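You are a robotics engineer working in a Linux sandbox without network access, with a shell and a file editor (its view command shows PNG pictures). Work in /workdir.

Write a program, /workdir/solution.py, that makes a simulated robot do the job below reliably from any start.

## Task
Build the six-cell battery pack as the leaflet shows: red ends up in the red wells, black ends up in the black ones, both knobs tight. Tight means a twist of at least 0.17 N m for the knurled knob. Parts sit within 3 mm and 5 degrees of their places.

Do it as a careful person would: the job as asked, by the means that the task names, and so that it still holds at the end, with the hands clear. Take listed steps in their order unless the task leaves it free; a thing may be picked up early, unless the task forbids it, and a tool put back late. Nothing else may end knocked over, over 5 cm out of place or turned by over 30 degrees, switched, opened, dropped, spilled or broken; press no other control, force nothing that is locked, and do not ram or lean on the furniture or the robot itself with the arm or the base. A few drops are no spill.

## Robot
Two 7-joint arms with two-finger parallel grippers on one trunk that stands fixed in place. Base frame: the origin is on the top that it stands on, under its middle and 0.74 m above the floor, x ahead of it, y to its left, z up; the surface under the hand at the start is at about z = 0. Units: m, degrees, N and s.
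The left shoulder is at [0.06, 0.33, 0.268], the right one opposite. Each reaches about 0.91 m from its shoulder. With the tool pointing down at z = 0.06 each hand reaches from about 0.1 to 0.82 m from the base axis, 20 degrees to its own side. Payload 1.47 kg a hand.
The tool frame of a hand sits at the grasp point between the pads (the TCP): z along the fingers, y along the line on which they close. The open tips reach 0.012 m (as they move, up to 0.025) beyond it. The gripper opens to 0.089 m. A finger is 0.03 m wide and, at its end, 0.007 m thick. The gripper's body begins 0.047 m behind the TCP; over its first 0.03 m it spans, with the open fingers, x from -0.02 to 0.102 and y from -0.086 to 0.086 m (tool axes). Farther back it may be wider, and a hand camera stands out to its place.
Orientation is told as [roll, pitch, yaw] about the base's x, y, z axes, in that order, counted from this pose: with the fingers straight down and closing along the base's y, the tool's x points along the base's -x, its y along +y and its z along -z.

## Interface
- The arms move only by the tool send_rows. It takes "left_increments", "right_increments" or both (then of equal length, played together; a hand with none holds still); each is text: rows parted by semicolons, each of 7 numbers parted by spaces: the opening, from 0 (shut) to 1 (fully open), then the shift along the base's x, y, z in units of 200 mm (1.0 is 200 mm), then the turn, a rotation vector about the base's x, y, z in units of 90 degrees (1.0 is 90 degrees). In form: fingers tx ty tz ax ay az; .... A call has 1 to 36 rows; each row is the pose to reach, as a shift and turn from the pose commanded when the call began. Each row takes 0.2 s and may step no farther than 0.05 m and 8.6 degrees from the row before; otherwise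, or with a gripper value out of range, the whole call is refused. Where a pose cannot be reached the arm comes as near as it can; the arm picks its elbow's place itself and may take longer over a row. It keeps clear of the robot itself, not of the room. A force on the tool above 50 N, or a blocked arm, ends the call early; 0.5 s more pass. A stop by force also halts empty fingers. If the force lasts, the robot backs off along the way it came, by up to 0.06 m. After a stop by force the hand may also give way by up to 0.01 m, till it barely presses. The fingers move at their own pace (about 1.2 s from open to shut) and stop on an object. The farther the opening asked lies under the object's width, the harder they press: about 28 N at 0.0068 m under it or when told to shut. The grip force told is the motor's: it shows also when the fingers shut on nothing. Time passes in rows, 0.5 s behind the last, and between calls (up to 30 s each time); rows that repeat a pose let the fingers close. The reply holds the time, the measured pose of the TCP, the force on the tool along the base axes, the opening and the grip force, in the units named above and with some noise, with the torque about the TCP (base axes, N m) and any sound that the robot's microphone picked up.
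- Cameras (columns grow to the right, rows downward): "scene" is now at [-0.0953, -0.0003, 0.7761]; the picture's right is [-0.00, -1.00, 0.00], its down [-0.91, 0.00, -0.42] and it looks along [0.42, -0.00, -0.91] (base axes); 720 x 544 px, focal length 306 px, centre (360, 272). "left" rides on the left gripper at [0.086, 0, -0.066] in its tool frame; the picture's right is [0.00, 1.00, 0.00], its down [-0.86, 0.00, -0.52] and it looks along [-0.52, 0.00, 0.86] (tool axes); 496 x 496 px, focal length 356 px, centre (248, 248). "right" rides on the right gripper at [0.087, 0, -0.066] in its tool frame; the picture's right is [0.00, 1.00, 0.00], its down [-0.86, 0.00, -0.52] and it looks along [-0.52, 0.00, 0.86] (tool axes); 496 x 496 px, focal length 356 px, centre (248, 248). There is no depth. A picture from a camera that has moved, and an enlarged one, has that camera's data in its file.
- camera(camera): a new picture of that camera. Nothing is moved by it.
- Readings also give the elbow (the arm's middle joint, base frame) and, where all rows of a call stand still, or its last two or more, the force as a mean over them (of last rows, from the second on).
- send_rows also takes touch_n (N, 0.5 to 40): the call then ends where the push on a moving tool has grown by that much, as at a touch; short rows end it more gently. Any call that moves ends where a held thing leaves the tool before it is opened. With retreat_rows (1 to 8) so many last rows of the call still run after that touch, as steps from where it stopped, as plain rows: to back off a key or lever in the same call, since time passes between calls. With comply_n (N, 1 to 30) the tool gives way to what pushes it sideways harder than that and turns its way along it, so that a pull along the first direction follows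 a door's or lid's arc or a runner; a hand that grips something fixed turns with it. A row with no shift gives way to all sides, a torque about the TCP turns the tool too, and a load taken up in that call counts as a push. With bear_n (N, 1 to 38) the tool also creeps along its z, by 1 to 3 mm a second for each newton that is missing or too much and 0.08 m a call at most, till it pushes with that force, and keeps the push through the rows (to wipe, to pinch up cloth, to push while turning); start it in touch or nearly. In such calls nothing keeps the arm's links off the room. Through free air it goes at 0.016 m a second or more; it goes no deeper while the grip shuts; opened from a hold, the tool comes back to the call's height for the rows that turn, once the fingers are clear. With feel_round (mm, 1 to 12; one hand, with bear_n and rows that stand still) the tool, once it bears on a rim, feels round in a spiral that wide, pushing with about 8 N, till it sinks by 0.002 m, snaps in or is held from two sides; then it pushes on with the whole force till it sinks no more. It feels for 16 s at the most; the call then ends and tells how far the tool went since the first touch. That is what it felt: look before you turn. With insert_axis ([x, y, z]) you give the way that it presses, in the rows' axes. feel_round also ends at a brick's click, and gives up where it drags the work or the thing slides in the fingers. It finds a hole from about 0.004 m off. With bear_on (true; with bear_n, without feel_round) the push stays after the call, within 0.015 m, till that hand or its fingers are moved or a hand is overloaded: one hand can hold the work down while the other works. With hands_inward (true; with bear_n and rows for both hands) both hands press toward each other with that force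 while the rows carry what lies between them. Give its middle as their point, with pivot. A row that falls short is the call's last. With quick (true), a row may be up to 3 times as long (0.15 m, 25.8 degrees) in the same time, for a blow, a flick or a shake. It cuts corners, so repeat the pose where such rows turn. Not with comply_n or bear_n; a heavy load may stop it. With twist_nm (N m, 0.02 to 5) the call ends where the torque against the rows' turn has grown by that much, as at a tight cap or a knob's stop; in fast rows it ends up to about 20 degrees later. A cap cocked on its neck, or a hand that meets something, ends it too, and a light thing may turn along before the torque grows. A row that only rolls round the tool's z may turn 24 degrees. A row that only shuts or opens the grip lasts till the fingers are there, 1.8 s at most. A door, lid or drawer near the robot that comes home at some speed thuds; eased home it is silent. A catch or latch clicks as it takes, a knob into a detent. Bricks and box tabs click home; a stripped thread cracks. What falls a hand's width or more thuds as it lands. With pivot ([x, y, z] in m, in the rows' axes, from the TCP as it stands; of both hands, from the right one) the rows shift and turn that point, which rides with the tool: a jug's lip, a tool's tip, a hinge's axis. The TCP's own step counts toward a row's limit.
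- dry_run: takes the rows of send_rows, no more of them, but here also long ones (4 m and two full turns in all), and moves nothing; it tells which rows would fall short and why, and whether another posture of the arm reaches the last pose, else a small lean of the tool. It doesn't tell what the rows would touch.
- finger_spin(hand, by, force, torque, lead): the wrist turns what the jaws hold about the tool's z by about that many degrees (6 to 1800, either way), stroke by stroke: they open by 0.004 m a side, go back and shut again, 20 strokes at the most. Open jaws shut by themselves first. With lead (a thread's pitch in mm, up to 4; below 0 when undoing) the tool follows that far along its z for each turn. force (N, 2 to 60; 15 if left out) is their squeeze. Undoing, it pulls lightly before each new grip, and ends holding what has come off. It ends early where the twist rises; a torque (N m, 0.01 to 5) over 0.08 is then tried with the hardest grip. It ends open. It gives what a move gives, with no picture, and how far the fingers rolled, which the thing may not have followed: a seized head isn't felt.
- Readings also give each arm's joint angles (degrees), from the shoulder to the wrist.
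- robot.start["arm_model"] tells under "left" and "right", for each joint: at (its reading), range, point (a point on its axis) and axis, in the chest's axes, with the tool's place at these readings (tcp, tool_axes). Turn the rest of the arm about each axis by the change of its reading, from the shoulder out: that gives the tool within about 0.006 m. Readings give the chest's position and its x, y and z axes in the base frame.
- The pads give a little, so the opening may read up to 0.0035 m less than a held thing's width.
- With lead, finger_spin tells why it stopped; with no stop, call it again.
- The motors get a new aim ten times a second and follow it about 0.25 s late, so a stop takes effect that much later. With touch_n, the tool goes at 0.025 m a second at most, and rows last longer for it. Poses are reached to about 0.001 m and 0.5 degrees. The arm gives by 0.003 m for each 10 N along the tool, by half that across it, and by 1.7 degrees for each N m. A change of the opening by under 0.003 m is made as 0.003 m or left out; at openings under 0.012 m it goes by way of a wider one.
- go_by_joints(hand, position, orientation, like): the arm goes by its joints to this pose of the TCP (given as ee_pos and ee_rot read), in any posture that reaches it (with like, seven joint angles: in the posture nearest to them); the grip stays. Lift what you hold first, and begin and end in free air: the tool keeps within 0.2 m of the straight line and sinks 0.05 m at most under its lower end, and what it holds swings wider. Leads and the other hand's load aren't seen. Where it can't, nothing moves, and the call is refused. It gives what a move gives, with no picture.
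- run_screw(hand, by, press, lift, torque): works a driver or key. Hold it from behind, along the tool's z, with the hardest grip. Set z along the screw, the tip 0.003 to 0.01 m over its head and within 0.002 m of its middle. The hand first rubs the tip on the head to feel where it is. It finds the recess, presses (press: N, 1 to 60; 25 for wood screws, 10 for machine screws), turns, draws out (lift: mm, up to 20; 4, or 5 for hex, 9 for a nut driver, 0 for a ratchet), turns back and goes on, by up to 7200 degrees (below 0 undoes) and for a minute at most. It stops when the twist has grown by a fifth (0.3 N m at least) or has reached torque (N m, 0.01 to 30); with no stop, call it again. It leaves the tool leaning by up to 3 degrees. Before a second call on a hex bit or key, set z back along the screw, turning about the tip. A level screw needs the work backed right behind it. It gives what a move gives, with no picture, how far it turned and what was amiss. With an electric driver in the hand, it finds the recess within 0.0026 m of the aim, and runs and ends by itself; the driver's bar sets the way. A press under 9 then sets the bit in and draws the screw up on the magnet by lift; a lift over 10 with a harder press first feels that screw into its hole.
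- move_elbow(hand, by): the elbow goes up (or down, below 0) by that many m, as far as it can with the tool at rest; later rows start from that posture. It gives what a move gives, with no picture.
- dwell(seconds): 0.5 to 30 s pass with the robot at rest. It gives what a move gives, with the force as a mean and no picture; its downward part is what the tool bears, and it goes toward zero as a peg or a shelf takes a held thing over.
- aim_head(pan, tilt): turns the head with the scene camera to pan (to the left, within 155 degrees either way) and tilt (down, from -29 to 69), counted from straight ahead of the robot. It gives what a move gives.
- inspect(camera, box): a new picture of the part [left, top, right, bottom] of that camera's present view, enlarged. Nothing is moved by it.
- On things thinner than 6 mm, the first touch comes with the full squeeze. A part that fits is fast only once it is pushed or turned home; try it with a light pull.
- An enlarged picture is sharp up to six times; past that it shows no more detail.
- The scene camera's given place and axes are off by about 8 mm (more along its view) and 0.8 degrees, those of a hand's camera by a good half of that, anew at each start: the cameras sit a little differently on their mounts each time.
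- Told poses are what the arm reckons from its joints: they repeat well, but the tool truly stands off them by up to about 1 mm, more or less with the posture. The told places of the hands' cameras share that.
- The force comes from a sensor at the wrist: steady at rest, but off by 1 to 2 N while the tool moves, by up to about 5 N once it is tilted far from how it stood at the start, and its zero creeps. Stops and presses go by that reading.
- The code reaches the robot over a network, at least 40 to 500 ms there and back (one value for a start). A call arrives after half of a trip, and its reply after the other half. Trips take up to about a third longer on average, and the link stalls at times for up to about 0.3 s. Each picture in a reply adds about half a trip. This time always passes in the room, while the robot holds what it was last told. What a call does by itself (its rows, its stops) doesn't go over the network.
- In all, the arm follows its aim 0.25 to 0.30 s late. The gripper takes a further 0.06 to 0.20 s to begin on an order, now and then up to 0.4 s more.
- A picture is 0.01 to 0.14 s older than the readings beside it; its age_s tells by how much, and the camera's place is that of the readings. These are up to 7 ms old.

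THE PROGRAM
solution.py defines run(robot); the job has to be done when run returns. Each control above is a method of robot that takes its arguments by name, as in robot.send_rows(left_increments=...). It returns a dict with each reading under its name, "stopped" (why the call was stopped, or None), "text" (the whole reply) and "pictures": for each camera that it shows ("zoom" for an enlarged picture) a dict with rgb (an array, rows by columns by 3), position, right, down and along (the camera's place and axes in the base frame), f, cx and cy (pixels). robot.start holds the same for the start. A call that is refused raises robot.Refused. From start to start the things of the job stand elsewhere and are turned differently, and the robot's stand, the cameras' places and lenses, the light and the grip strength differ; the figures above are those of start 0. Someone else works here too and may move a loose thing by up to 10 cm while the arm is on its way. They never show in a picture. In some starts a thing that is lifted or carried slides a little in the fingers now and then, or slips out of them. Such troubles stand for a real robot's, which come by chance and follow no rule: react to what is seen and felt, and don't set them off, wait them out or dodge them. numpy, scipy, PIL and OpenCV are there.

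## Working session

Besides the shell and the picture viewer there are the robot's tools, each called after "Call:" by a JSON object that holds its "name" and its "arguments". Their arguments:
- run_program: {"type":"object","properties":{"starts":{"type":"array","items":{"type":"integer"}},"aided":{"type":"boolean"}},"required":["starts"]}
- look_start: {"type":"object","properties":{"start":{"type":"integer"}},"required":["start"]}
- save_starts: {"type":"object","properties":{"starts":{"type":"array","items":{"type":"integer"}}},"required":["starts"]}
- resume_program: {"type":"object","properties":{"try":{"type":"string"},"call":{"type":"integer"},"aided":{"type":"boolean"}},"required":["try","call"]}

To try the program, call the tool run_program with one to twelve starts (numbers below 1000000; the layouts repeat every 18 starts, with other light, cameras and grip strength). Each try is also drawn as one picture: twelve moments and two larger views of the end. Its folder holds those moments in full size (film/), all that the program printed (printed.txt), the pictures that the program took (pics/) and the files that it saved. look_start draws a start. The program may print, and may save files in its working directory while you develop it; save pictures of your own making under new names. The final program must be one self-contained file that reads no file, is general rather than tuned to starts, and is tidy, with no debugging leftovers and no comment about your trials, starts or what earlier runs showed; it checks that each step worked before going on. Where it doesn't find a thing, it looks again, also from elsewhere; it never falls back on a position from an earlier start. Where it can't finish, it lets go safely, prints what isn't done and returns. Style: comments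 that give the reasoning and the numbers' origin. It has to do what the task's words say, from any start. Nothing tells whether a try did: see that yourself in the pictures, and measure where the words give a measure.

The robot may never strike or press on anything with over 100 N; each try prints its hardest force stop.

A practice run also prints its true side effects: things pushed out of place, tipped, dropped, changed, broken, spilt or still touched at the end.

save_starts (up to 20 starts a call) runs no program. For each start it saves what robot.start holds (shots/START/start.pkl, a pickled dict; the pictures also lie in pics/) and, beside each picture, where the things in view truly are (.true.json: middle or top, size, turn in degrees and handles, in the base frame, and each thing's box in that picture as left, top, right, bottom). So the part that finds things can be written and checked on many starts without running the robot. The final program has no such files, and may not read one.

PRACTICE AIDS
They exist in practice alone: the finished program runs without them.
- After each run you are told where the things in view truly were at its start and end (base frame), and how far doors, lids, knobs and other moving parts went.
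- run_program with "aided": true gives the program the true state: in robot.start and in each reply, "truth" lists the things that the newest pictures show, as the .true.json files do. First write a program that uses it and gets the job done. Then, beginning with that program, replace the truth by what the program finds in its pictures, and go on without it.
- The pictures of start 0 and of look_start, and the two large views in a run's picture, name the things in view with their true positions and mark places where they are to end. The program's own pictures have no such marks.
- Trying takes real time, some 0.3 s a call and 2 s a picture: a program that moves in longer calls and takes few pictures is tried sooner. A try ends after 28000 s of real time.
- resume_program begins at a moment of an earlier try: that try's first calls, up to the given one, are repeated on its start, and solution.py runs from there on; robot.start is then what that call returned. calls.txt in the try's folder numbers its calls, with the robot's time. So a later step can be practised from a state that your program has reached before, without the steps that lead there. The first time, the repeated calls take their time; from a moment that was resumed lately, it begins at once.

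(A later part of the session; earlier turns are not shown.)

```bash
cd /workdir; cat src/40_shapes.py src/55_world.py
```

```text
# ---------------------------------------------------------------- the kit and the gripper
# Sizes in mm, from the task's text and from outlines fitted to close pictures of the parts.

PITCH = 25 * MM                    # between wells
WELLS = [(i * PITCH, j * PITCH) for i in (-1, 0, 1) for j in (-0.5, 0.5)]
POSTS = [(-48 * MM, 0), (48 * MM, 0)]
DECK = 38 * MM                     # the carrier's top face over the table
BOARD = 12 * MM                    # the board's top over the table
SHOULDER, STUD = 37 * MM, 76 * MM  # each post's step and tip over the carrier's top face
# Kit axes: origin in the middle of the carrier's top face, x along it to the robot's right, y away.
RINGS = [(-145, 15), (-205, 15), (-265, 15), (-120, 85), (-180, 85), (-240, 85)]
PINS = [(-165, -54), (-235, -54)]
CAMERA = pose(turn(Y, -31.15) @ np.array([[0, -1, 0], [1, 0, 0], [0, 0, 1.0]]), (86.5 * MM, 0, -66.1 * MM))
OPEN = 88.8 * MM
FOREARM = 58 * MM  # the radius kept free round the forearm and the wrist
LET_GO = 5 * MM    # opening by this much more than a part's width frees it


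def body(points, tint=None):
    return Piece(np.asarray(points) * MM, tint)


def mark(points, tint, facing=Z):
    return Piece(np.asarray(points) * MM, tint, facing)


def tip_reach(opening):
    """How far the finger tips reach beyond the TCP: they ride on 55 mm links."""
    return 12.5 * MM + np.sqrt(0.055 ** 2 - (opening / 2 - 8.8 * MM) ** 2) - 42.0 * MM


def finger_shape(opening):
    def plate(half_width, low, high, sides, corner):
        p = slab(half_width, (high - low) / 2, sides, corner)
        return np.column_stack([p[:, 0], p[:, 2], p[:, 1] + (low + high) / 2])

    tip, gap = tip_reach(opening) / MM, opening / 2 / MM
    shape = []
    for s in (-1, 1):
        shape += [body(plate(14.6, tip - 38.5, tip - 1.3, [s * gap, s * (gap + 2.05)], 2.8), "dark"),
                  body(plate(15.75, tip - 39.5, tip, [s * (gap + 2.05), s * (gap + 6.95)], 3.7), "dark"),
                  body(plate(7.6, tip - 45, tip - 7.1, [s * (gap + 6), s * (gap + 14)], 7), "dark"),
                  body(block((-17, s * (gap + 1), tip - 80), (17, s * (gap + 24), tip - 38)))]
    return shape


CARRIER = [mark(slab(56, 27, [0], 8), "light"), body(slab(55.5, 26.5, [-26, -0.5], 8))]
CARRIER += [body(block((-69, -8, -24), (-56, 8, -12)))]  # the amber tab
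CARRIER += [mark(ring(12.3, 0, np.array(well) / MM), "dark") for well in WELLS]
for _x in (-48, 48):
    CARRIER += [body(lathe([(5, 0), (5, 37)], (_x, 0), 12)), body(lathe([(3, 37), (3, 76)], (_x, 0), 12))]
BOARD_SHAPE = [body(block((-310, -90, -38), (310, 150, -26)), "gold"),
               body(block((-310, 142, -26), (310, 150, -4)), "gold")]
RING_SHAPE = [body(lathe([(14.3, -26), (14.3, -14)], at, 16)) for at in RINGS]


class Kind:
    """A sort of part: its look (main body first), its half sizes, and the ways in which it may come to rest.

    A stance is an axis of the part, a lean about it, and the span and step of the headings worth trying.
    A plate that has fallen may also lean on something, by its side or by its end, at one of the angles in `leans`.
    """

    def __init__(self, name, count, shape, half, round_, stances, leans=()):
        self.name, self.count, self.shape, self.round = name, count, shape, round_
        self.half = np.array(half) * MM
        self.size = 2 * np.linalg.norm(self.half[1:] if round_ else self.half)
        self.points = np.vstack([piece.points for piece in shape])
        self.stances, self.leans = (
            [turn(Z, yaw) @ turn(axis, lean) for axis, lean, span, step in ways for yaw in range(0, span, step)]
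            for ways in (stances, itertools.product((X, Y), leans, [360], [15])))

    def depth(self, R):
        """How far the part reaches below its middle when it is turned like this."""
        return -(self.points @ R[2]).min()

    def foot(self, T):
        """Where the part bears on what is under it: its lowest point if it leans, else its middle."""
        return T[:3, 3] if is_level(T[:3, :3]) else apply(T, self.points[np.argmin(self.points @ T[2, :3])])


CELL = Kind("cell", 6, [
    body(lathe([(10.5, -23.1), (10.5, 20.9)]), "teal"),
    body(lathe([(10.5, 20.9), (10.5, 33.3), (9.8, 34.05)]), "red"),
    body(lathe([(10.5, -23.1), (10.5, -34.3), (9.8, -35)]), "dark"),
    body(lathe([(4.5, 34), (4.5, 35)], n=12)), mark(ring(8.65, -35.05), "light", -Z)], (10.5, 10.5, 35), True,
    [(X, 0, 1, 1), (X, 180, 1, 1), (X, 90, 360, 12), (X, 45, 360, 30), (X, 135, 360, 30)])
GRID = Kind("grid", 1, [body(slab(56, 27, [-7, 7], 8), "red")]
            + [mark(ring(11.1, 7, np.array(well) / MM), "dark") for well in WELLS]
            + [mark(ring(3, 7, (x, 0)), "dark") for x in (-48, 48)], (56, 27, 7), False,
            [(X, 0, 180, 6), (X, 88, 360, 12)], range(15, 90, 20))
BRIDGE = Kind("bridge", 3, [
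    body(np.vstack([slab(10.9, 23.3, [-1.2, 5.1], 1.4), slab(10.5, 22.9, [-2.2, 6.1], 1),
                    slab(9.5, 21.9, [-2.6, 6.5])]), "blue"),
    mark(slab(4, 17.9, [6.5]), "red")]
    + [body(lathe([(9.7, -2.6), (9.7, -4.8), (8.2, -6.5)], (0, y)), "red") for y in (-12.5, 12.5)],
    (11, 23.5, 6.5), False,
    [(X, 0, 180, 12), (X, 180, 180, 12), (X, 30, 360, 20), (Y, 45, 360, 15), (Y, 90, 360, 15), (Y, 135, 360, 20)])
COVER = Kind("cover", 1, [body(slab(55.8, 26.9, [-5, 5], 8), "dark"),
                          mark(slab(33, 14.75, [5]) - [0, 6.25, 0], "light"),
                          mark(slab(33.2, 6.4, [5]) + [0, 14.8, 0], "teal")]
             + [mark(ring(3, z, (x, 0)), "dark", Z * np.sign(z)) for x in (-48, 48) for z in (-5, 5)],
             (55.8, 26.9, 5), False, [(X, 0, 360, 6), (X, 180, 180, 6)], [*range(15, 170, 20), -15, -35, -55])
KNOB = Kind("knob", 2, [body(lathe([(10.9, -6.5), (12.4, -5), (12.4, 5.4), (11.4, 6.5)]), "gold")],
            (12.4, 12.4, 6.5), True, [(X, 0, 1, 1), (X, 45, 360, 30), (X, 90, 180, 20)])
KINDS = (COVER, GRID, CELL, BRIDGE, KNOB)  # the big ones first: they hide the small ones
# ---------------------------------------------------------------- what stands where

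class Part:
    def __init__(self, kind, T, score=1.0):
        self.kind, self.pose, self.score = kind, T, score

    @property
    def middle(self):
        return self.pose[:3, 3]

    @property
    def tilt(self):
        return angle(self.pose[:3, 2], Z)

    def solid(self):
        return Solid(self.pose, self.kind.half, self.kind.round)


class Solid:
    """A box, or a cylinder about its z axis, to keep clear of."""

    def __init__(self, T, half, round_=False):
        self.back, self.half, self.round = inv(T), np.asarray(half, float), round_

    def distance(self, points):
        q = np.abs(apply(self.back, points))
        if self.round:
            q = np.stack([np.hypot(q[..., 0], q[..., 1]), q[..., 2]], -1) - self.half[1:]
        else:
            q = q - self.half
        return np.linalg.norm(np.maximum(q, 0), axis=-1) + np.minimum(q.max(-1), 0)


def solid(T, low, high, round_=False):
    """The solid between two corners, given in mm in the axes of T."""
    low, high = np.array(low) * MM, np.array(high) * MM
    return Solid(T @ pose(None, (low + high) / 2), np.abs(high - low) / 2, round_)


def pillar(T, at, radius, low, high):
    return solid(T, (at[0] - radius, at[1] - radius, low), (at[0] + radius, at[1] + radius, high), True)


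def skin(low, high, step):
    """Points on the faces of a box, in mm."""
    axes = [np.linspace(a, b, int(np.ceil(abs(b - a) / step)) + 1) for a, b in zip(low, high)]
    p = np.stack(np.meshgrid(*axes, indexing="ij"), -1).reshape(-1, 3)
    return p[((p == low) | (p == high)).any(1)]


def gripper_boxes(opening):
    """The gripper as boxes (mm, tool axes), each with the spacing of its test points."""
    tip, gap = tip_reach(opening) / MM, opening / 2 / MM
    boxes = [((-20, -54, -100), (20, 54, -47), 16), ((-30, -54, -150), (30, 54, -100), 20),
             ((-40, -40, -230), (40, 40, -150), 30), ((-44, -18, -92), (-22, 18, -60), 16),
             ((70, -13, -76), (102, 13, -47), 14), ((25, -5, -100), (75, 5, -68), 16)]
    for s in (-1, 1):
        boxes += [((-12.5, s * gap, tip - 3), (12.5, s * (gap + 7), tip), 3.6),
                  ((-15.8, s * gap, tip - 17), (15.8, s * (gap + 7), tip - 2.5), 4),
                  ((-15.8, s * gap, tip - 40), (15.8, s * (gap + 7), tip - 21), 8),
                  ((-7.6, s * (gap + 7), tip - 40), (7.6, s * (gap + 14), tip - 7), 8),
                  ((-14, s * (gap + 2), tip - 55), (14, s * (gap + 24), tip - 40), 14),
                  ((-12, s * (gap + 14), tip - 85), (12, s * (gap + 42), tip - 55), 16)]
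    return boxes


class Cloud:
    """Test points on a body, and how much room each wants: more where they lie far apart."""

    def __init__(self, points, wants=0.0):
        self.points, self.wants = points, np.broadcast_to(wants, len(points))
        clump = np.unique(np.floor(points / 0.04), axis=0, return_inverse=True)[1].ravel()
        self.clumps = [(points[clump == k], self.wants[clump == k]) for k in range(clump.max() + 1)]
        self.middles = np.array([p.mean(0) for p, _ in self.clumps])
        self.radii = np.array([(np.linalg.norm(p - p.mean(0), axis=1) + w).max() for p, w in self.clumps])

    def room(self, poses, solids, enough=12 * MM):
        """For each pose, the least room between the body and the solids, up to `enough`."""
        poses = np.asarray(poses).reshape(-1, 4, 4)
        room = np.full(len(poses), enough)
        turns, places = np.swapaxes(poses[:, :3, :3], 1, 2), poses[:, None, :3, 3]
        # Clumps of points are tested as balls first; only those near a solid are tested point by point.
        balls = self.middles @ turns + places
        for thing in solids:
            near = thing.distance(balls) - self.radii < room[:, None]
            for k in np.flatnonzero(near.any(0)):
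                who, (points, wants) = np.flatnonzero(near[:, k] & (room > 0)), self.clumps[k]
                if len(who):
                    room[who] = np.minimum(room[who], (thing.distance(points @ turns[who] + places[who]) - wants).min(1))
        return room


@functools.lru_cache(maxsize=64)
def gripper(*openings):
    """The space that the gripper takes at any of these openings."""
    boxes = {box for opening in openings for box in gripper_boxes(opening)}
    sets = [(skin(low, high, step), 0.3 * step if step > 8 else 0) for low, high, step in sorted(boxes)]
    return Cloud(np.vstack([p for p, _ in sets]) * MM, np.concatenate([np.full(len(p), r) for p, r in sets]) * MM)


@functools.lru_cache(maxsize=None)
def bulk(kind):
    """The space that a part takes."""
    points = skin(-kind.half / MM, kind.half / MM, 6) * MM
    if kind.round:
        across = np.linalg.norm(points[:, :2], axis=1, keepdims=True)
        points[:, :2] *= np.minimum(1, kind.half[0] / np.maximum(across, 1e-9))
    return Cloud(points)


class World:
    """The kit's board and carrier, the loose parts, and those that are built in."""

    def __init__(self, board, shoulders):
        self.board = board    # the kit's axes, as they lie on the board
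        self.carrier = board  # the carrier has a little play between its stops
        # The arms' feet, with the 17 mm that the robot itself keeps free round them, and the shoulders' housings.
        self.feet = [pillar(np.eye(4), p / MM, *size) for p in shoulders for size in ((80, 0, 205), (115, 205, 335))]
        self.leaflets = 158 * MM  # at the nearest, they stand 8 mm behind the board
        self.loose, self.built = [], []
        self.missing = {kind: [] for kind in KINDS}  # places where a part fell, or was not found at a close look

    def without(self, part, leeway=0.0):
        """The world as it is without the part, and with the leaflets that much farther back."""
        world = copy.copy(self)
        world.loose, world.built = ([p for p in parts if p is not part] for parts in (self.loose, self.built))
        world.leaflets += leeway
        return world

    def solids(self):
        """What a hand has to keep clear of: the table first, then the board, then the rest."""
        B, C, base = self.board, self.carrier, np.eye(4)
        out = [solid(base, (-2000, -2000, -500), (2000, 2000, 0)),
               solid(B, (-310, -90, -60), (310, 150, -26)), solid(B, (-310, 142, -60), (310, 150, -4)),
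               solid(C, (-56, -27, -60), (56, 27, 0)), solid(C, (-69, -8, -60), (-56, 8, -12)),
               solid(C, (-61, -32, -60), (61, 32, -18)),
               # Leaflets stand in a row behind the boards, 0.265 m high and leaning back by 28 degrees.
               solid(B @ pose(turn(X, -27), (0, self.leaflets, -DECK)), (-900, 0, -100), (900, 300, 305)),
               solid(base, (-105, -55, 0), (70, 55, 700)), *self.feet]  # the head's mast
        out += [pillar(B, at, 14.3, -60, -14) for at in RINGS] + [pillar(B, at, 4, -60, -20) for at in PINS]
        for at in np.array(POSTS) / MM:
            out += [pillar(C, at, 4.5, 0, 37), pillar(C, at, 3, 0, 76)]
        return out + [part.solid() for part in self.loose + self.built]

    def blockers(self, but, near):
        """What may hide a part at that place from a camera."""
        out = [(piece, self.board, 0.5 * MM) for piece in RING_SHAPE]
        out += [(piece, self.board, -1.5 * MM) for piece in BOARD_SHAPE]
        if but is not CARRIER:
            out += [(piece, self.carrier, 0) for piece in CARRIER]
        out += [(piece, part.pose, 0) for part in self.loose + self.built if part is not but
                for piece in part.kind.shape]
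        return [(piece, at, grow) for piece, at, grow in out if piece.planes is not None
                and np.linalg.norm((apply(at, piece.middle) - near)[:2]) < piece.radius + 0.11]

    def all(self, kind):
        return [part for part in self.loose + self.built if part.kind is kind]

    def floor(self, point):
        """The height of the board or the table under a point."""
        x, y, _ = apply(inv(self.board), point)
        return BOARD if abs(x) < 0.31 and -0.09 < y < 0.15 else 0.0

    def within(self, point, span):
        """Whether the point lies between the robot and the leaflets, within `span` to either side."""
        x, y, _ = apply(inv(self.board), point)
        return abs(x) < span and y < 0.175 and point[0] > (0.085 if abs(point[1]) < 0.055 else 0.02)

    def is_new(self, part, span):
        """Whether the part lies within that span, and not where another of its kind is known to be."""
        return self.within(part.middle, span) and all(other.solid().distance(part.middle) > 3 * MM
                                                      for other in self.all(part.kind))

    def over_pack(self, point, margin=0.0):
        x, y, _ = apply(inv(self.carrier), point)
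        return bool(abs(x) < 0.06 + margin and abs(y) < 0.032 + margin)

    def on_stud(self, part):
        """Whether the part is a knob that sits upright on one of the studs, or just touches its tip."""
        x, y, z = apply(inv(self.carrier), part.middle)
        return (part.kind is KNOB and part.tilt < 8 and np.linalg.norm(np.subtract(POSTS, (x, y)), axis=1).min() < 3 * MM
                and STUD - 2 * MM < z < STUD + KNOB.half[2] + MM)

    @property
    def top(self):
        """The height of the pack so far."""
        return max([DECK] + [part.middle[2] + part.kind.half[2] for part in self.built])
```

```bash
cd /workdir; cat src/60_find.py; grep -v rummage runs/023_start72/log.txt | cut -c1-190 | head -90
```

```text
# ---------------------------------------------------------------- finding the parts

SURE = 0.5  # a true part scores 0.7 or more, a wrong guess under 0.4


def fill(mask, uv, value=1):
    cv2.fillConvexPoly(mask, cv2.convexHull(np.round(uv * 8).astype(np.int32)), value, shift=3)


def painted(shape, T, view, scale, corner, size):
    """The shape as the view would show it: each pixel holds its piece's number plus one."""
    eye, out = apply(inv(T), view.eye), np.zeros(size[::-1], np.uint8)
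    # The pieces are stacked along the part's z, so that gives the order in which they hide each other.
    for k in sorted(range(len(shape)), key=lambda k: shape[k].middle[2] * np.sign(eye[2])):
        piece = shape[k]
        if piece.facing is None or (eye - piece.middle) @ piece.facing > 0:
            fill(out, (view.project(apply(T, piece.points)) + 0.5) * scale - 0.5 - corner, k + 1)
    return out


class Sighting:
    """A view's evidence for each colour: 1 where it shows, below 0 where not, 0 where a known thing explains it."""

    def __init__(self, view, world, but=None):
        self.view = view
        self.evidence = {tint: np.where(mask, 1, -0.7).astype(np.float32) for tint, mask in view.paints().items()}
        for piece, T, _ in view.fingers:
            self.explain(piece.points, T, self.evidence)
        self.explain(CARRIER[2].points, world.carrier, ["gold"])
        self.explain(CARRIER[1].points, world.carrier, ["red", "dark"])
        for part in world.built + world.loose:
            if part is not but:
                self.account(part)

    def explain(self, points, T, tints):
        world = apply(T, points)
        if ((world - self.view.eye) @ self.view.pose[:3, 2]).min() > 0.01:
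            mask = np.zeros(self.view.size[::-1], np.uint8)
            fill(mask, self.view.project(world))
            width = 2 * int(1.5 * self.view.per_mm(world.mean(0))) + 3
            mask = cv2.dilate(mask, np.ones((width, width), np.uint8)) > 0
            for tint in tints:
                self.evidence[tint][mask] = 0

    def account(self, part):
        self.explain(part.kind.points, part.pose, {p.tint for p in part.kind.shape} & set(self.evidence))

    def matcher(self, kind, near, slack):
        """A function that slides a stance's picture about the point: it gives the best line of sight and its merit."""
        view = self.view
        tints = sorted({piece.tint for piece in kind.shape} & set(self.evidence))
        per_mm = view.per_mm(near)
        scale = min(1.0, 44 * MM / kind.size / per_mm)
        half, play = (int(np.ceil(v / MM * per_mm * scale)) + 2 for v in (0.62 * kind.size, slack))
        middle = np.round((view.project(near) + 0.5) * scale - 0.5)
        small = [cv2.resize(self.evidence[t], None, fx=scale, fy=scale, interpolation=cv2.INTER_AREA) for t in tints]
        shift = np.column_stack([np.eye(2), half + play - middle])
        window = cv2.warpAffine(np.dstack(small), shift, (2 * (half + play) + 1,) * 2)
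        # Marks that are only shades (holes, bare metal) say nothing about colour.
        table = np.array([[0] * len(tints)] + [[t == p.tint and (p.facing is None or t != "dark") for t in tints]
                                               for p in kind.shape], np.float32)

        def match(R):
            stamp = table[painted(kind.shape, pose(R, near), view, scale, middle - half, (2 * half + 1,) * 2)]
            _, merit, _, at = cv2.minMaxLoc(cv2.matchTemplate(window, stamp, cv2.TM_CCORR))
            return unit(view.ray(view.project(near) + (np.array(at) - play) / scale)), merit / (per_mm * scale) ** 2

        return match

    def agreement(self, kind, T):
        """How much of the part's main body (mm^2) has its colour, and how much of it should show."""
        view, main = self.view, kind.shape[0]
        rows, columns = np.nonzero(painted(kind.shape, T, view, 1, 0, view.size) == 1)
        stride = len(rows) // 500 + 1
        rows, columns = rows[::stride], columns[::stride]
        rays = view.ray(np.column_stack([columns, rows]))
        depth = main.crossing(apply(inv(T), view.eye), rays @ T[:3, :3], 0.5 * MM)[0]
        evidence = self.evidence[main.tint][rows, columns][view.sees(view.eye + rays * depth[:, None])]
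        return np.array([(evidence > 0).sum(), (evidence != 0).sum()]) * stride / view.per_mm(T[:3, 3]) ** 2


def guesses(kind, sightings, near, slack, world, floor):
    """The likeliest poses of a part near the point, going by its colours alone, each with its merit."""
    eyes = [sighting.view.eye for sighting in sightings]
    matchers = [sighting.matcher(kind, near, slack) for sighting in sightings]

    def guess(R):
        rays, merits = zip(*(match(R) for match in matchers))
        # Lines of sight are good to about 1 mm; the height at which the part would rest, to about 6 mm.
        across = [np.eye(3) - np.outer(ray, ray) for ray in rays]
        H, g = sum(across) + np.diag([0, 0, 1 / 36]), sum(A @ eye for A, eye in zip(across, eyes))
        p = np.linalg.solve(H, g + Z * (BOARD + kind.depth(R)) / 36)
        p = np.linalg.solve(H, g + Z * ((floor or world.floor(kind.foot(pose(R, p)))) + kind.depth(R)) / 36)
        miss = sum(np.linalg.norm(A @ (p - eye)) for A, eye in zip(across, eyes))
        # One view cannot tell a lean from its mirror image; in doubt, a part lies level.
        return sum(merits) * (1.08 if is_level(R) else 1) / (1 + (miss / (12 * MM)) ** 2), pose(R, p)

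    def refined(best):
        """Between two stances a leaning plate's end moves 15 mm, too far for the edges to draw it in."""
        for step, axis in itertools.product((8, 4, 4, 2), np.eye(3)):
            best = max([best] + [guess(turn(axis, by) @ best[1][:3, :3]) for by in (step, -step)], key=lambda g: g[0])
        return best

    def five_best(stances):
        return sorted(map(guess, stances), key=lambda g: -g[0])[:5]

    # In a single view, any strip of shadow passes for a leaning plate seen edge-on.
    found = five_best(kind.stances) + [refined(g) for g in five_best(kind.leans if len(sightings) > 1 else [])]
    return [(merit, T) for merit, T in found if merit > max(40, 0.8 * max(merit for merit, _ in found))]


def identify(kind, sightings, near, slack, world, but=None, floor=None):
    """The part of that kind near the point, by its likeliest poses fitted to the edges; None if there is none."""
    views, best = [sighting.view for sighting in sightings], None
    starts = guesses(kind, sightings, near, slack, world, floor)
    if but:
        starts.append((max([merit for merit, _ in starts], default=40), but.pose))
    for view in views:
        view.blockers = world.blockers(but, near)
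    for merit, T in starts:
        firm = (0.01, 0.01, 0.003, 6, 6, 15) if len(views) == 1 else (0.01, 0.01, 0.01, 20, 20, 20)
        T, score = fit(kind.shape, T, views, (4, 3, 2, 1.5, 1), firm, 3 if len(views) == 1 else 6)
        coloured, shown = np.sum([sighting.agreement(kind, T) for sighting in sightings], 0)
        score *= min(1, coloured / max(0.65 * shown, 1))
        # Better a guess that explains much of the picture than one that fits a corner of it.
        worth = score * np.sqrt(coloured * merit)
        if coloured > 60 and (best is None or worth > best[0]):
            best = (worth, Part(kind, T, score))
    DEV.guess(kind, near, best and best[1])  # DEV
    if best is None or best[1].score < SURE:
        return None
    return grounded(laid_flat(face_up(best[1], views), views), views, world)


def face_up(part, views):
    """Tells a knob's two faces apart: only its underside has a dark hole, 5 mm wide."""
    if part.kind is KNOB:
        view, side = max(itertools.product(views, (1, -1)),
                         key=lambda o: o[1] * unit(o[0].eye - part.middle) @ part.pose[:3, 2])
        middle, face = (view.colours(view.project(apply(part.pose, lathe([(r, 6.5 * side) for r in radii]) * MM))).sum(1)
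                        for radii in ((0.6, 1.3), (3.9, 4.4, 9)))
        DEV.hole(np.median(middle) / np.median(face))  # DEV
        if (np.median(middle) < 0.7 * np.median(face)) == (side > 0):
            part.pose = part.pose @ pose(turn(X, 180))
    return part


def laid_flat(part, views):
    """A part that seems nearly level most likely is level: fit it again, knowing that."""
    level = pose(squared(part.pose[:3, :3]), part.middle)
    lean = apart(level, part.pose)[1]
    if lean < 15 and (abs(level[2, 2]) > 0.9 or not part.kind.round):
        T, score = fit(part.kind.shape, level, views, (1.5, 1), (0.01, 0.01, 0.002, 1e-3, 1e-3, 10))
        if score > part.score - (15 - lean) / 120:
            part.pose, part.score = T, max(score, part.score)
    return part


def grounded(part, views, world):
    """Seen from afar, heights err by a few millimetres: a part that nearly rests on the table or the board does."""
    gap = part.middle[2] - part.kind.depth(part.pose[:3, :3]) - world.floor(part.kind.foot(part.pose))
    error = gap - np.clip(gap, -0.5 * MM, 0.5 * MM)  # that much may be the arm's own error, which it repeats
    if error and -5 * MM < gap < 3 * MM and not world.over_pack(part.middle):
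        firm = (0.01, 0.01, 0.01 * MM, 1e-3, 1e-3, 10)
        part.pose = fit(part.kind.shape, shifted(part.pose, -error * Z), views, (3, 1.5, 1), firm)[0]
    return part


def spot(view, world, span):
    """Adds the parts that the view shows within `span` to either side of the carrier and that are not yet known."""
    sighting = Sighting(view, world)
    per_mm = view.per_mm(view.on_level(view.size / 2, BOARD))
    for kind in KINDS:
        evidence = sighting.evidence[kind.shape[0].tint]
        untried = np.ones(evidence.shape, bool)
        while sum(part.kind is kind for part in world.built) < kind.count:
            width = 2 * int((1.5 if kind.size < 0.1 else 1) * per_mm) + 1
            mask = cv2.morphologyEx(((evidence > 0) & untried).astype(np.uint8), cv2.MORPH_OPEN,
                                    np.ones((width, width), np.uint8))
            _, labels, stats, middles = cv2.connectedComponentsWithStats(mask)
            least = (70 if kind.size < 0.1 else 700) * per_mm ** 2
            whole = (stats[:, :2] > 2).all(1) & (stats[:, :2] + stats[:, 2:4] < view.size - 2).all(1)
            blobs = [k for k in np.argsort(-stats[:, 4]) if k and whole[k] and stats[k, 4] > least
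                     and view.ray(middles[k])[2] < -0.3 and world.within(view.on_level(middles[k], 0.05), span)]
            if not blobs:
                break
            k = blobs[0]
            slack = min(0.06, 0.3 * stats[k, 2:4].max() / per_mm * MM + 0.2 * kind.size)
            floors = [None] + [world.top] * world.over_pack(view.on_level(middles[k], world.top + 0.01))
            found = [identify(kind, [sighting], view.on_level(middles[k], (floor or 0) + 0.025), slack, world,
                              floor=floor) for floor in floors]
            found = [part for part in found if part and world.is_new(part, span)
                     and all(np.linalg.norm(part.middle - place) > 15 * MM for place in world.missing[kind])]
            if found:
                world.loose.append(max(found, key=lambda part: part.score))
                sighting.account(world.loose[-1])
            else:
                untried[labels == k] = False
        # The kit holds only so many of each: the poorest fits beyond that number are something else.
        spare = len(world.all(kind)) - kind.count
        for part in sorted((p for p in world.loose if p.kind is kind), key=lambda p: p.score)[:max(spare, 0)]:
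            world.loose.remove(part)


def seek(kind, sightings, place, world):
    """A part not yet known, within 0.12 m of the place; it is tried wherever the views agree on its colours."""
    step = 6 * MM
    points = np.moveaxis(np.mgrid[-0.12:0.12:step, -0.12:0.12:step, step:0.13:step], 0, -1) + place * [1, 1, 0]
    votes = np.zeros((len(sightings), *points.shape[:3]))
    for vote, sighting in zip(votes, sightings):
        evidence = np.max([sighting.evidence[p.tint] for p in kind.shape if p.tint in (kind.shape[0].tint, "teal")], 0)
        uv = np.round(sighting.view.project(points)).astype(int)
        inside = sighting.view.inside(uv)
        vote[inside] = evidence[uv[inside][:, 1], uv[inside][:, 0]]
    density = gaussian_filter(1.0 * (votes.min(0) >= 0) * (votes.sum(0) > 1), kind.size / 6 / step, mode="constant")
    found = []
    while len(found) < 6 and density.max() > 0.01:
        near = points.reshape(-1, 3)[density.argmax()]
        density[np.linalg.norm(points - near, axis=-1) < kind.size / 3] = 0
        found.append(identify(kind, sightings, near, 0.01 + kind.size / 6, world))
    found = [part for part in found if part and world.is_new(part, 0.5)]
    return max(found, key=lambda part: part.score, default=None)
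   3.0     .1 l send_rows x12  (328.2 412.5 338.6|y-97.7 t179.7) op 88.7 g 0 F [ 0.  -0.5 -0.1] M [ 6. -1.  1.] q [ 30 -47 -29 131 -21  92 -90] e0.50 
   6.1     .2 l send_rows x12  (291.7 592.0 316.7|y-16.2 t179.8) op 88.7 g 0 F [ 0.3 -0.3  0. ] M [5. 4. 0.] q [  4 -35 -39 126 -21  83 -44] e0.53 
   8.7     .3 l send_rows x10  (279.7 729.6 300.2|y44.4 t179.7) op 88.7 g 0 F [-0.1 -0.2 -0.4] M [ 3. -2.  1.] q [ -5  -8 -53 110  -7  75 -11] e0.56 
  10.5     .4 l go_by_joints x1 {'hand': 'left', 'position': [0.27986799520528016, 0.729923973599041, 0.3], 'orientation': [0.0, 0.0, -135.0], 'like': [-61.172185355811486, -4.42394405259044
  13.5     .5 r send_rows x12  (345.7 -312.1 319.3|y97.8 t179.8) op 88.7 g 0 F [-0.1  0.   0. ] M [ 0. -1.  0.] q [ 15 -38  -8 134  -5  83 -88] e0.53 
  16.5     .6 r send_rows x12  (307.9 -550.7 308.6|y16.6 t179.8) op 88.7 g 0 F [ 0.2 -0.2  0.1] M [2. 4. 0.] q [-14 -31 -21 130 -11  79 -47] e0.55 
  19.0     .7 r send_rows x10  (280.0 -729.9 299.0|y-45.0 t179.6) op 88.7 g 0 F [ 0.  -0.1  0.1] M [1. 1. 0.] q [-28  -5 -32 110  -3  75 -14] e0.56 
  20.4     .8 r go_by_joints x1 {'hand': 'right', 'position': [0.2801319951947202, -0.730075973600961, 0.3], 'orientation': [0.0, 0.0, 135.0], 'like': [-61.21231344667826, -4.42109949595818,
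  20.4     .9 view scene
  20.4     .10 view scene
  20.4 kit (265.6 16.5 28.8|y-90.1 t3.4) (265.5 16.6 29.8|y-90.1 t0.3) 0.9807692307692307
  23.9     .11 l send_rows x12  (333.6 388.8 229.5|y34.6 t179.4) op 88.7 g 0 F [0.6 0.  0. ] M [-1.  8.  0.] q [-40 -42  23 150  16  71   7] e0.52 
  27.0     .12 l send_rows x12  (277.2 51.2 165.7|y24.1 t179.3) op 88.7 g 0 F [0.2 0.1 0.2] M [-2.  2.  0.] q [-19 -46  64 143  45  68  40] e0.49 
  28.8     .13 l move_elbow x1 {'hand': 'left', 'by': 0.3} (277.7 52.0 166.1|y24.2 t179.3) op 88.7 g 0 F [0.  0.2 0.1] M [-3. -1.  0.] q [ 46 -19   6 147   2  51  74] e0.56  left hand out of
  29.8     .14 l send_rows x2  (277.9 21.9 159.8|y22.9 t179.7) op 88.7 g 0 F [0.5 0.2 0. ] M [-3.  7.  0.] q [ 46 -12   8 142   2  50  76] e0.57 
  29.8     .15 view left
  32.8     .16 l send_rows x12  (287.1 -17.1 210.2|y-56.5 t179.9) op 88.7 g 0 F [ 0.   0.2 -0.1] M [-3. -1.  0.] q [ 53  -9   4 130   1  59   0] e0.57 
  33.6     .17 l send_rows x1  (287.0 -16.9 210.0|y-56.4 t179.9) op 88.7 g 0 F [-0.1  0.2 -0.1] M [-3. -3.  0.] q [ 53  -9   4 130   1  59   0] e0.57 
  33.6     .18 view left
  36.7     .19 l send_rows x12  (255.4 6.5 160.1|y-137.1 t179.7) op 88.7 g 0 F [0.4 0.3 0.1] M [-5.  5.  0.] q [ 63 -12  -4 142  -1  51 -77] e0.56 
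  37.4     .20 l send_rows x1  (255.3 7.3 160.5|y-136.4 t179.6) op 88.7 g 0 F [0.4 0.  0.1] M [0. 5. 1.] q [ 63 -13  -4 142  -1  50 -77] e0.56 
  37.4     .21 view left
  40.5     .22 l send_rows x12  (338.9 312.3 219.9|y-59.0 t179.5) op 88.7 g 0 F [ 0.5 -0.3 -0.2] M [ 4.  8. -1.] q [ 24 -41 -18 152 -12  68 -44] e0.52 
  43.5     .23 l send_rows x12  (276.5 621.1 279.1|y17.5 t179.6) op 88.7 g 0 F [ 0.2 -0.1  0.1] M [2. 3. 0.] q [ -6 -30 -38 130 -19  75 -18] e0.54 
  45.0     .24 l send_rows x5  (279.2 730.3 300.2|y44.9 t179.6) op 88.7 g 0 F [ 0.3 -0.1 -0.3] M [2. 5. 0.] q [ -8  -7 -50 110  -6  75 -12] e0.56 
  46.9     .25 l go_by_joints x1 {'hand': 'left', 'position': [0.27986799520528016, 0.729923973599041, 0.3], 'orientation': [0.0, 0.0, -135.0], 'like': [-61.172185355811486, -4.4239440525904
  48.6     .26 l send_rows x3  (279.6 730.0 300.0|y44.9 t179.9) op 40.3 g 0 F [ 0.3 -0.1 -0.3] M [3. 5. 0.] q [-58  -4  -3 110   0  74 -16] e0.56 
  48.6     .27 view left
  50.7     .28 l send_rows x3  (279.7 729.7 299.8|y45.0 t179.8) op 88.4 g 0 F [ 0.3 -0.1 -0.3] M [1. 5. 0.] q [-58  -4  -3 110   0  74 -16] e0.56 
  50.7     .29 view left
  50.7 mount left [0.9 1.1 0.2] [ 0.4  0.3 -0.4] (271.1 20.6 37.5|y-90.0 t0.1) 0.9517684887459807
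  54.5     .30 r send_rows x12  (330.9 -399.2 235.5|y-34.3 t179.7) op 88.7 g 0 F [0.  0.  0.1] M [-1.  0.  0.] q [-40 -42  21 149  14  72   6] e0.52 
  57.5     .31 r send_rows x12  (282.7 -70.4 175.4|y-23.7 t179.4) op 88.7 g 0 F [-0.2  0.1  0.3] M [-2. -3.  1.] q [-20 -46  61 144  43  70  37] e0.49 
  58.9     .32 r move_elbow x1 {'hand': 'right', 'by': 0.3} (282.7 -71.0 175.3|y-23.8 t179.3) op 88.7 g 0 F [0.1 0.1 0. ] M [-2.  1.  1.] q [ 20 -24  28 147  14  55  61] e0.56  right hand ou
  60.3     .33 r send_rows x4  (283.7 16.8 160.0|y-20.6 t179.8) op 88.7 g 0 F [0.  0.1 0.2] M [-1.  0.  1.] q [ 19  -7  37 135   6  51  73] e0.56 
  60.3     .34 view right
  63.4     .35 r send_rows x12  (291.6 54.0 210.3|y59.1 t179.9) op 88.7 g 0 F [ 0.  -0.2 -0.1] M [ 2. -1.  0.] q [ 24  -4  34 123   2  60  -2] e0.56 
  64.1     .36 r send_rows x1  (291.5 55.6 210.6|y59.0 t179.8) op 88.7 g 0 F [-0.1 -0.1  0. ] M [ 0. -2.  0.] q [ 24  -3  34 123   2  60  -2] e0.56 
  64.1     .37 view right
  67.2     .38 r send_rows x12  (261.1 29.9 160.4|y138.9 t179.9) op 88.7 g 0 F [0.2 0.  0.2] M [0. 3. 1.] q [ 30  -7  30 136   4  51 -82] e0.56 
  68.0     .39 r send_rows x1  (261.3 30.1 160.2|y138.8 t179.9) op 88.7 g 0 F [ 0.1 -0.1  0.1] M [-1.  1.  1.] q [ 30  -7  30 135   4  51 -82] e0.56 
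  68.0     .40 view right
  71.0     .41 r send_rows x12  (336.9 -291.0 221.4|y59.2 t179.8) op 88.7 g 0 F [ 0.3 -0.3  0.5] M [2. 3. 0.] q [  2 -38   5 151   4  67 -55] e0.53 
  74.2     .42 r send_rows x12  (276.7 -614.8 278.4|y-17.7 t179.9) op 88.7 g 0 F [-0.1  0.   0. ] M [ 0. -1.  1.] q [-34 -24 -16 131  -7  72 -28] e0.56 
  75.7     .43 r send_rows x5  (279.5 -730.2 300.1|y-45.0 t179.6) op 88.7 g 0 F [ 0.  -0.1  0.2] M [0. 1. 1.] q [-38  -4 -22 109  -2  75 -15] e0.56 
  76.9     .44 r go_by_joints x1 {'hand': 'right', 'position': [0.2801319951947202, -0.730075973600961, 0.3], 'orientation': [0.0, 0.0, 135.0], 'like': [-61.21231344667826, -4.42109949595818
  78.8     .45 r send_rows x3  (277.9 -729.1 299.4|y-45.0 t179.8) op 39.6 g 0 F [ 0.2 -0.1  0.1] M [1. 2. 1.] q [-58  -4  -3 110   0  74 -16] e0.56 
  78.8     .46 view right
  80.7     .47 r send_rows x3  (280.6 -730.9 299.4|y-45.0 t179.8) op 88.7 g 0 F [0.2 0.  0. ] M [0. 3. 1.] q [-58  -4  -3 110   0  74 -16] e0.56 
  80.7     .48 view right
  80.7 mount right [-5.4  4.7  0.2] [-0.3  0.1  0.3] (269.8 20.9 36.8|y-90.0 t0.2) 0.9259259259259259
  80.7     .49 view scene
  80.7     .50 view scene
  80.7 head (266.4 16.6 28.0|y-90.0 t0.2) 0.9059233449477352
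  80.7     .51 view scene
  80.7     .52 view scene
  80.7 hole 1.01
  80.7     .53 view scene
  80.7 survey co(251.8 -130.2 22.9|y-90.0 t0.0) gr(371.9 0.6 19.0|y94.2 t0.0) ce(139.4 168.4 10.3|y-91.6 t89.9) ce(144.1 77.8 10.6|y-92.7 t90.3) ce(356.4 261.1 47.0|y2.6 t180.0) ce(356.5 201
  88.9     .54 l send_rows x12  (337.1 398.2 220.8|y-32.0 t179.9) op 88.4 g 0 F [0.8 0.1 0.6] M [-2. 12.  0.] q [-29 -38  13 151   8  67 -54] e0.53 
  91.6     .55 l send_rows x10  (380.4 151.5 159.2|y-90.0 t179.9) op 88.4 g 0 F [0.5 0.  0. ] M [1. 7. 0.] q [ -4 -17  32 144  12  51 -70] e0.56 
  91.6     .56 view left
  94.8     .57 l send_rows x12  (400.2 138.3 159.0|y-9.7 t180.0) op 88.4 g 0 F [ 0.7 -0.1 -0.3] M [ 2. 10.  1.] q [-19 -14  47 140  14  51   9] e0.56 
  96.8     .58 l send_rows x7  (409.6 129.3 160.1|y29.5 t179.9) op 88.4 g 0 F [ 0.3 -0.3  0.1] M [4. 4. 1.] q [-26 -13  54 137  13  52  49] e0.56 
  96.8     .59 view left
  96.8 examined cell (379.8 112.7 47.3|y-2.5 t0.0) 0.73 was (380.0 112.8 47.0|y4.2 t0.0)
 100.6     .60 l send_rows x12  (337.2 458.4 237.2|y37.9 t179.7) op 88.4 g 0 F [ 0.2  0.1 -0.1] M [0. 3. 0.] q [-38 -34  11 146   7  68   7] e0.54 
 103.4     .61 l send_rows x11  (281.0 730.1 300.3|y45.0 t179.6) op 88.4 g 0 F [ 0.4 -0.2  0. ] M [3. 5. 0.] q [-52  -4  -9 110  -1  75 -15] e0.56 
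 103.4 DIRECT cell l c2.6 w21 gap6 at[ 0.  0. 40.] lean+0/+0 yaw-90 -> (258 45 t0) lean+0/+0 yaw-117
 106.5     .64 l send_rows x12  (334.6 391.8 200.9|y-28.4 t179.2) op 33.1 g 0 F [-0.3 -0.2 -0.3] M [ 2. -4.  0.] q [-24 -37  10 154   6  64 -47] e0.53 
 109.3     .65 l send_rows x11  (380.1 113.4 119.1|y-90.0 t179.2) op 33.1 g 0 F [ 0.5  0.1 -0.4] M [0. 8. 1.] q [  1  -7  33 143   7  43 -61] e0.56 
 110.3     .66 l send_rows x2 {'touch_n': 5} (379.8 113.1 118.7|y-90.1 t179.7) op 33.1 g 0 F [ 0.5  0.  -0.1] M [0. 8. 0.] q [  1  -7  33 143   6  43 -60] e0.56 
 110.3     .67 view left
 110.3 confirm d[ 0.1 -0.2 -0.1] r[ 0.   0.  -0.1] 0.77
 111.4     .68 l send_rows x2  (380.6 111.4 117.6|y-90.0 t179.7) op 33.1 g 0 F [ 0.6 -0.3 -0.3] M [4. 9. 0.] q [  1  -6  33 143   5  43 -60] e0.56 
 112.3     .69 l send_rows x2  (379.4 112.3 117.6|y-90.0 t179.7) op 33.1 g 0 F [ 0.4 -0.1  0.1] M [2. 5. 0.] q [  1  -7  33 143   6  43 -60] e0.56 
 115.3     .70 l send_rows x12 {'touch_n': 3.5} (379.2 112.3 86.3|y-90.0 t179.7) op 33.1 g 0 F [ 0.5 -0.2  0.2] M [3. 7. 0.] q [  1  -2  33 145   2  37 -57] e0.56 
 116.3     .71 l send_rows x2  (380.6 112.6 87.8|y-90.0 t179.7) op 33.1 g 0 F [ 0.2 -0.2 -0.3] M [2. 3. 1.] q [  1  -2  33 145   2  37 -57] e0.56 
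 118.0     .72 l send_rows x3  (380.5 112.6 87.7|y-90.0 t179.7) op 21.2 g 28 F [ 0.2 -0.2 -0.2] M [3. 2. 1.] q [  1  -2  33 145   2  37 -57] e0.56 
 119.6     .73 l send_rows x5  (380.3 111.9 118.4|y-90.0 t179.7) op 21.2 g 28 F [ 0.5 -0.2 -0.9] M [3. 7. 0.] q [  2  -7  33 143   6  43 -60] e0.56 
 119.6     .74 view left
 119.6 held d[0.3 0.1 0. ] r[-0.2 -0.2  0. ] 0.83 | loose d[0.2 0.1 0.1] r[-0.2 -0.2  0. ] 0.84
 122.6     .75 l send_rows x11  (257.9 46.9 199.6|y-117.5 t179.5) op 21.2 g 27 F [ 0.5  0.1 -1.2] M [-1.  8.  0.] q [ 18 -28  35 144  18  60 -77] e0.55 
 126.4     .76 l send_rows x5 {'touch_n': 5} (259.0 45.7 123.7|y-117.4 t179.7) op 21.2 g 28 F [ 0.4 -0.2 -0.7] M [3. 7. 0.] q [ 16 -18  39 151  17  45 -75] e0.56 
 126.4     .77 view left
 126.4 held d[ 0.1  0.  -0. ] r[-0.1  0.1  0. ] 0.52 | loose d[ 0.1  0.  -0.1] r[-0.1  0.1  0. ] 0.51
 126.4     .78 view left
 126.4 carrier d[-0.2 -0.2 -0. ] r[0. 0. 0.] 0.94
 127.8     .79 l send_rows x3  (259.1 46.6 116.6|y-117.5 t179.6) op 21.2 g 28 F [ 0.1 -0.2 -0.7] M [2. 2. 1.] q [ 16 -17  39 151  16  43 -75] e0.56 
 127.8 miss [0.2 0.5] d[ 0.5  0.8 25.2] r[-0.2  0.2  0.1]
```

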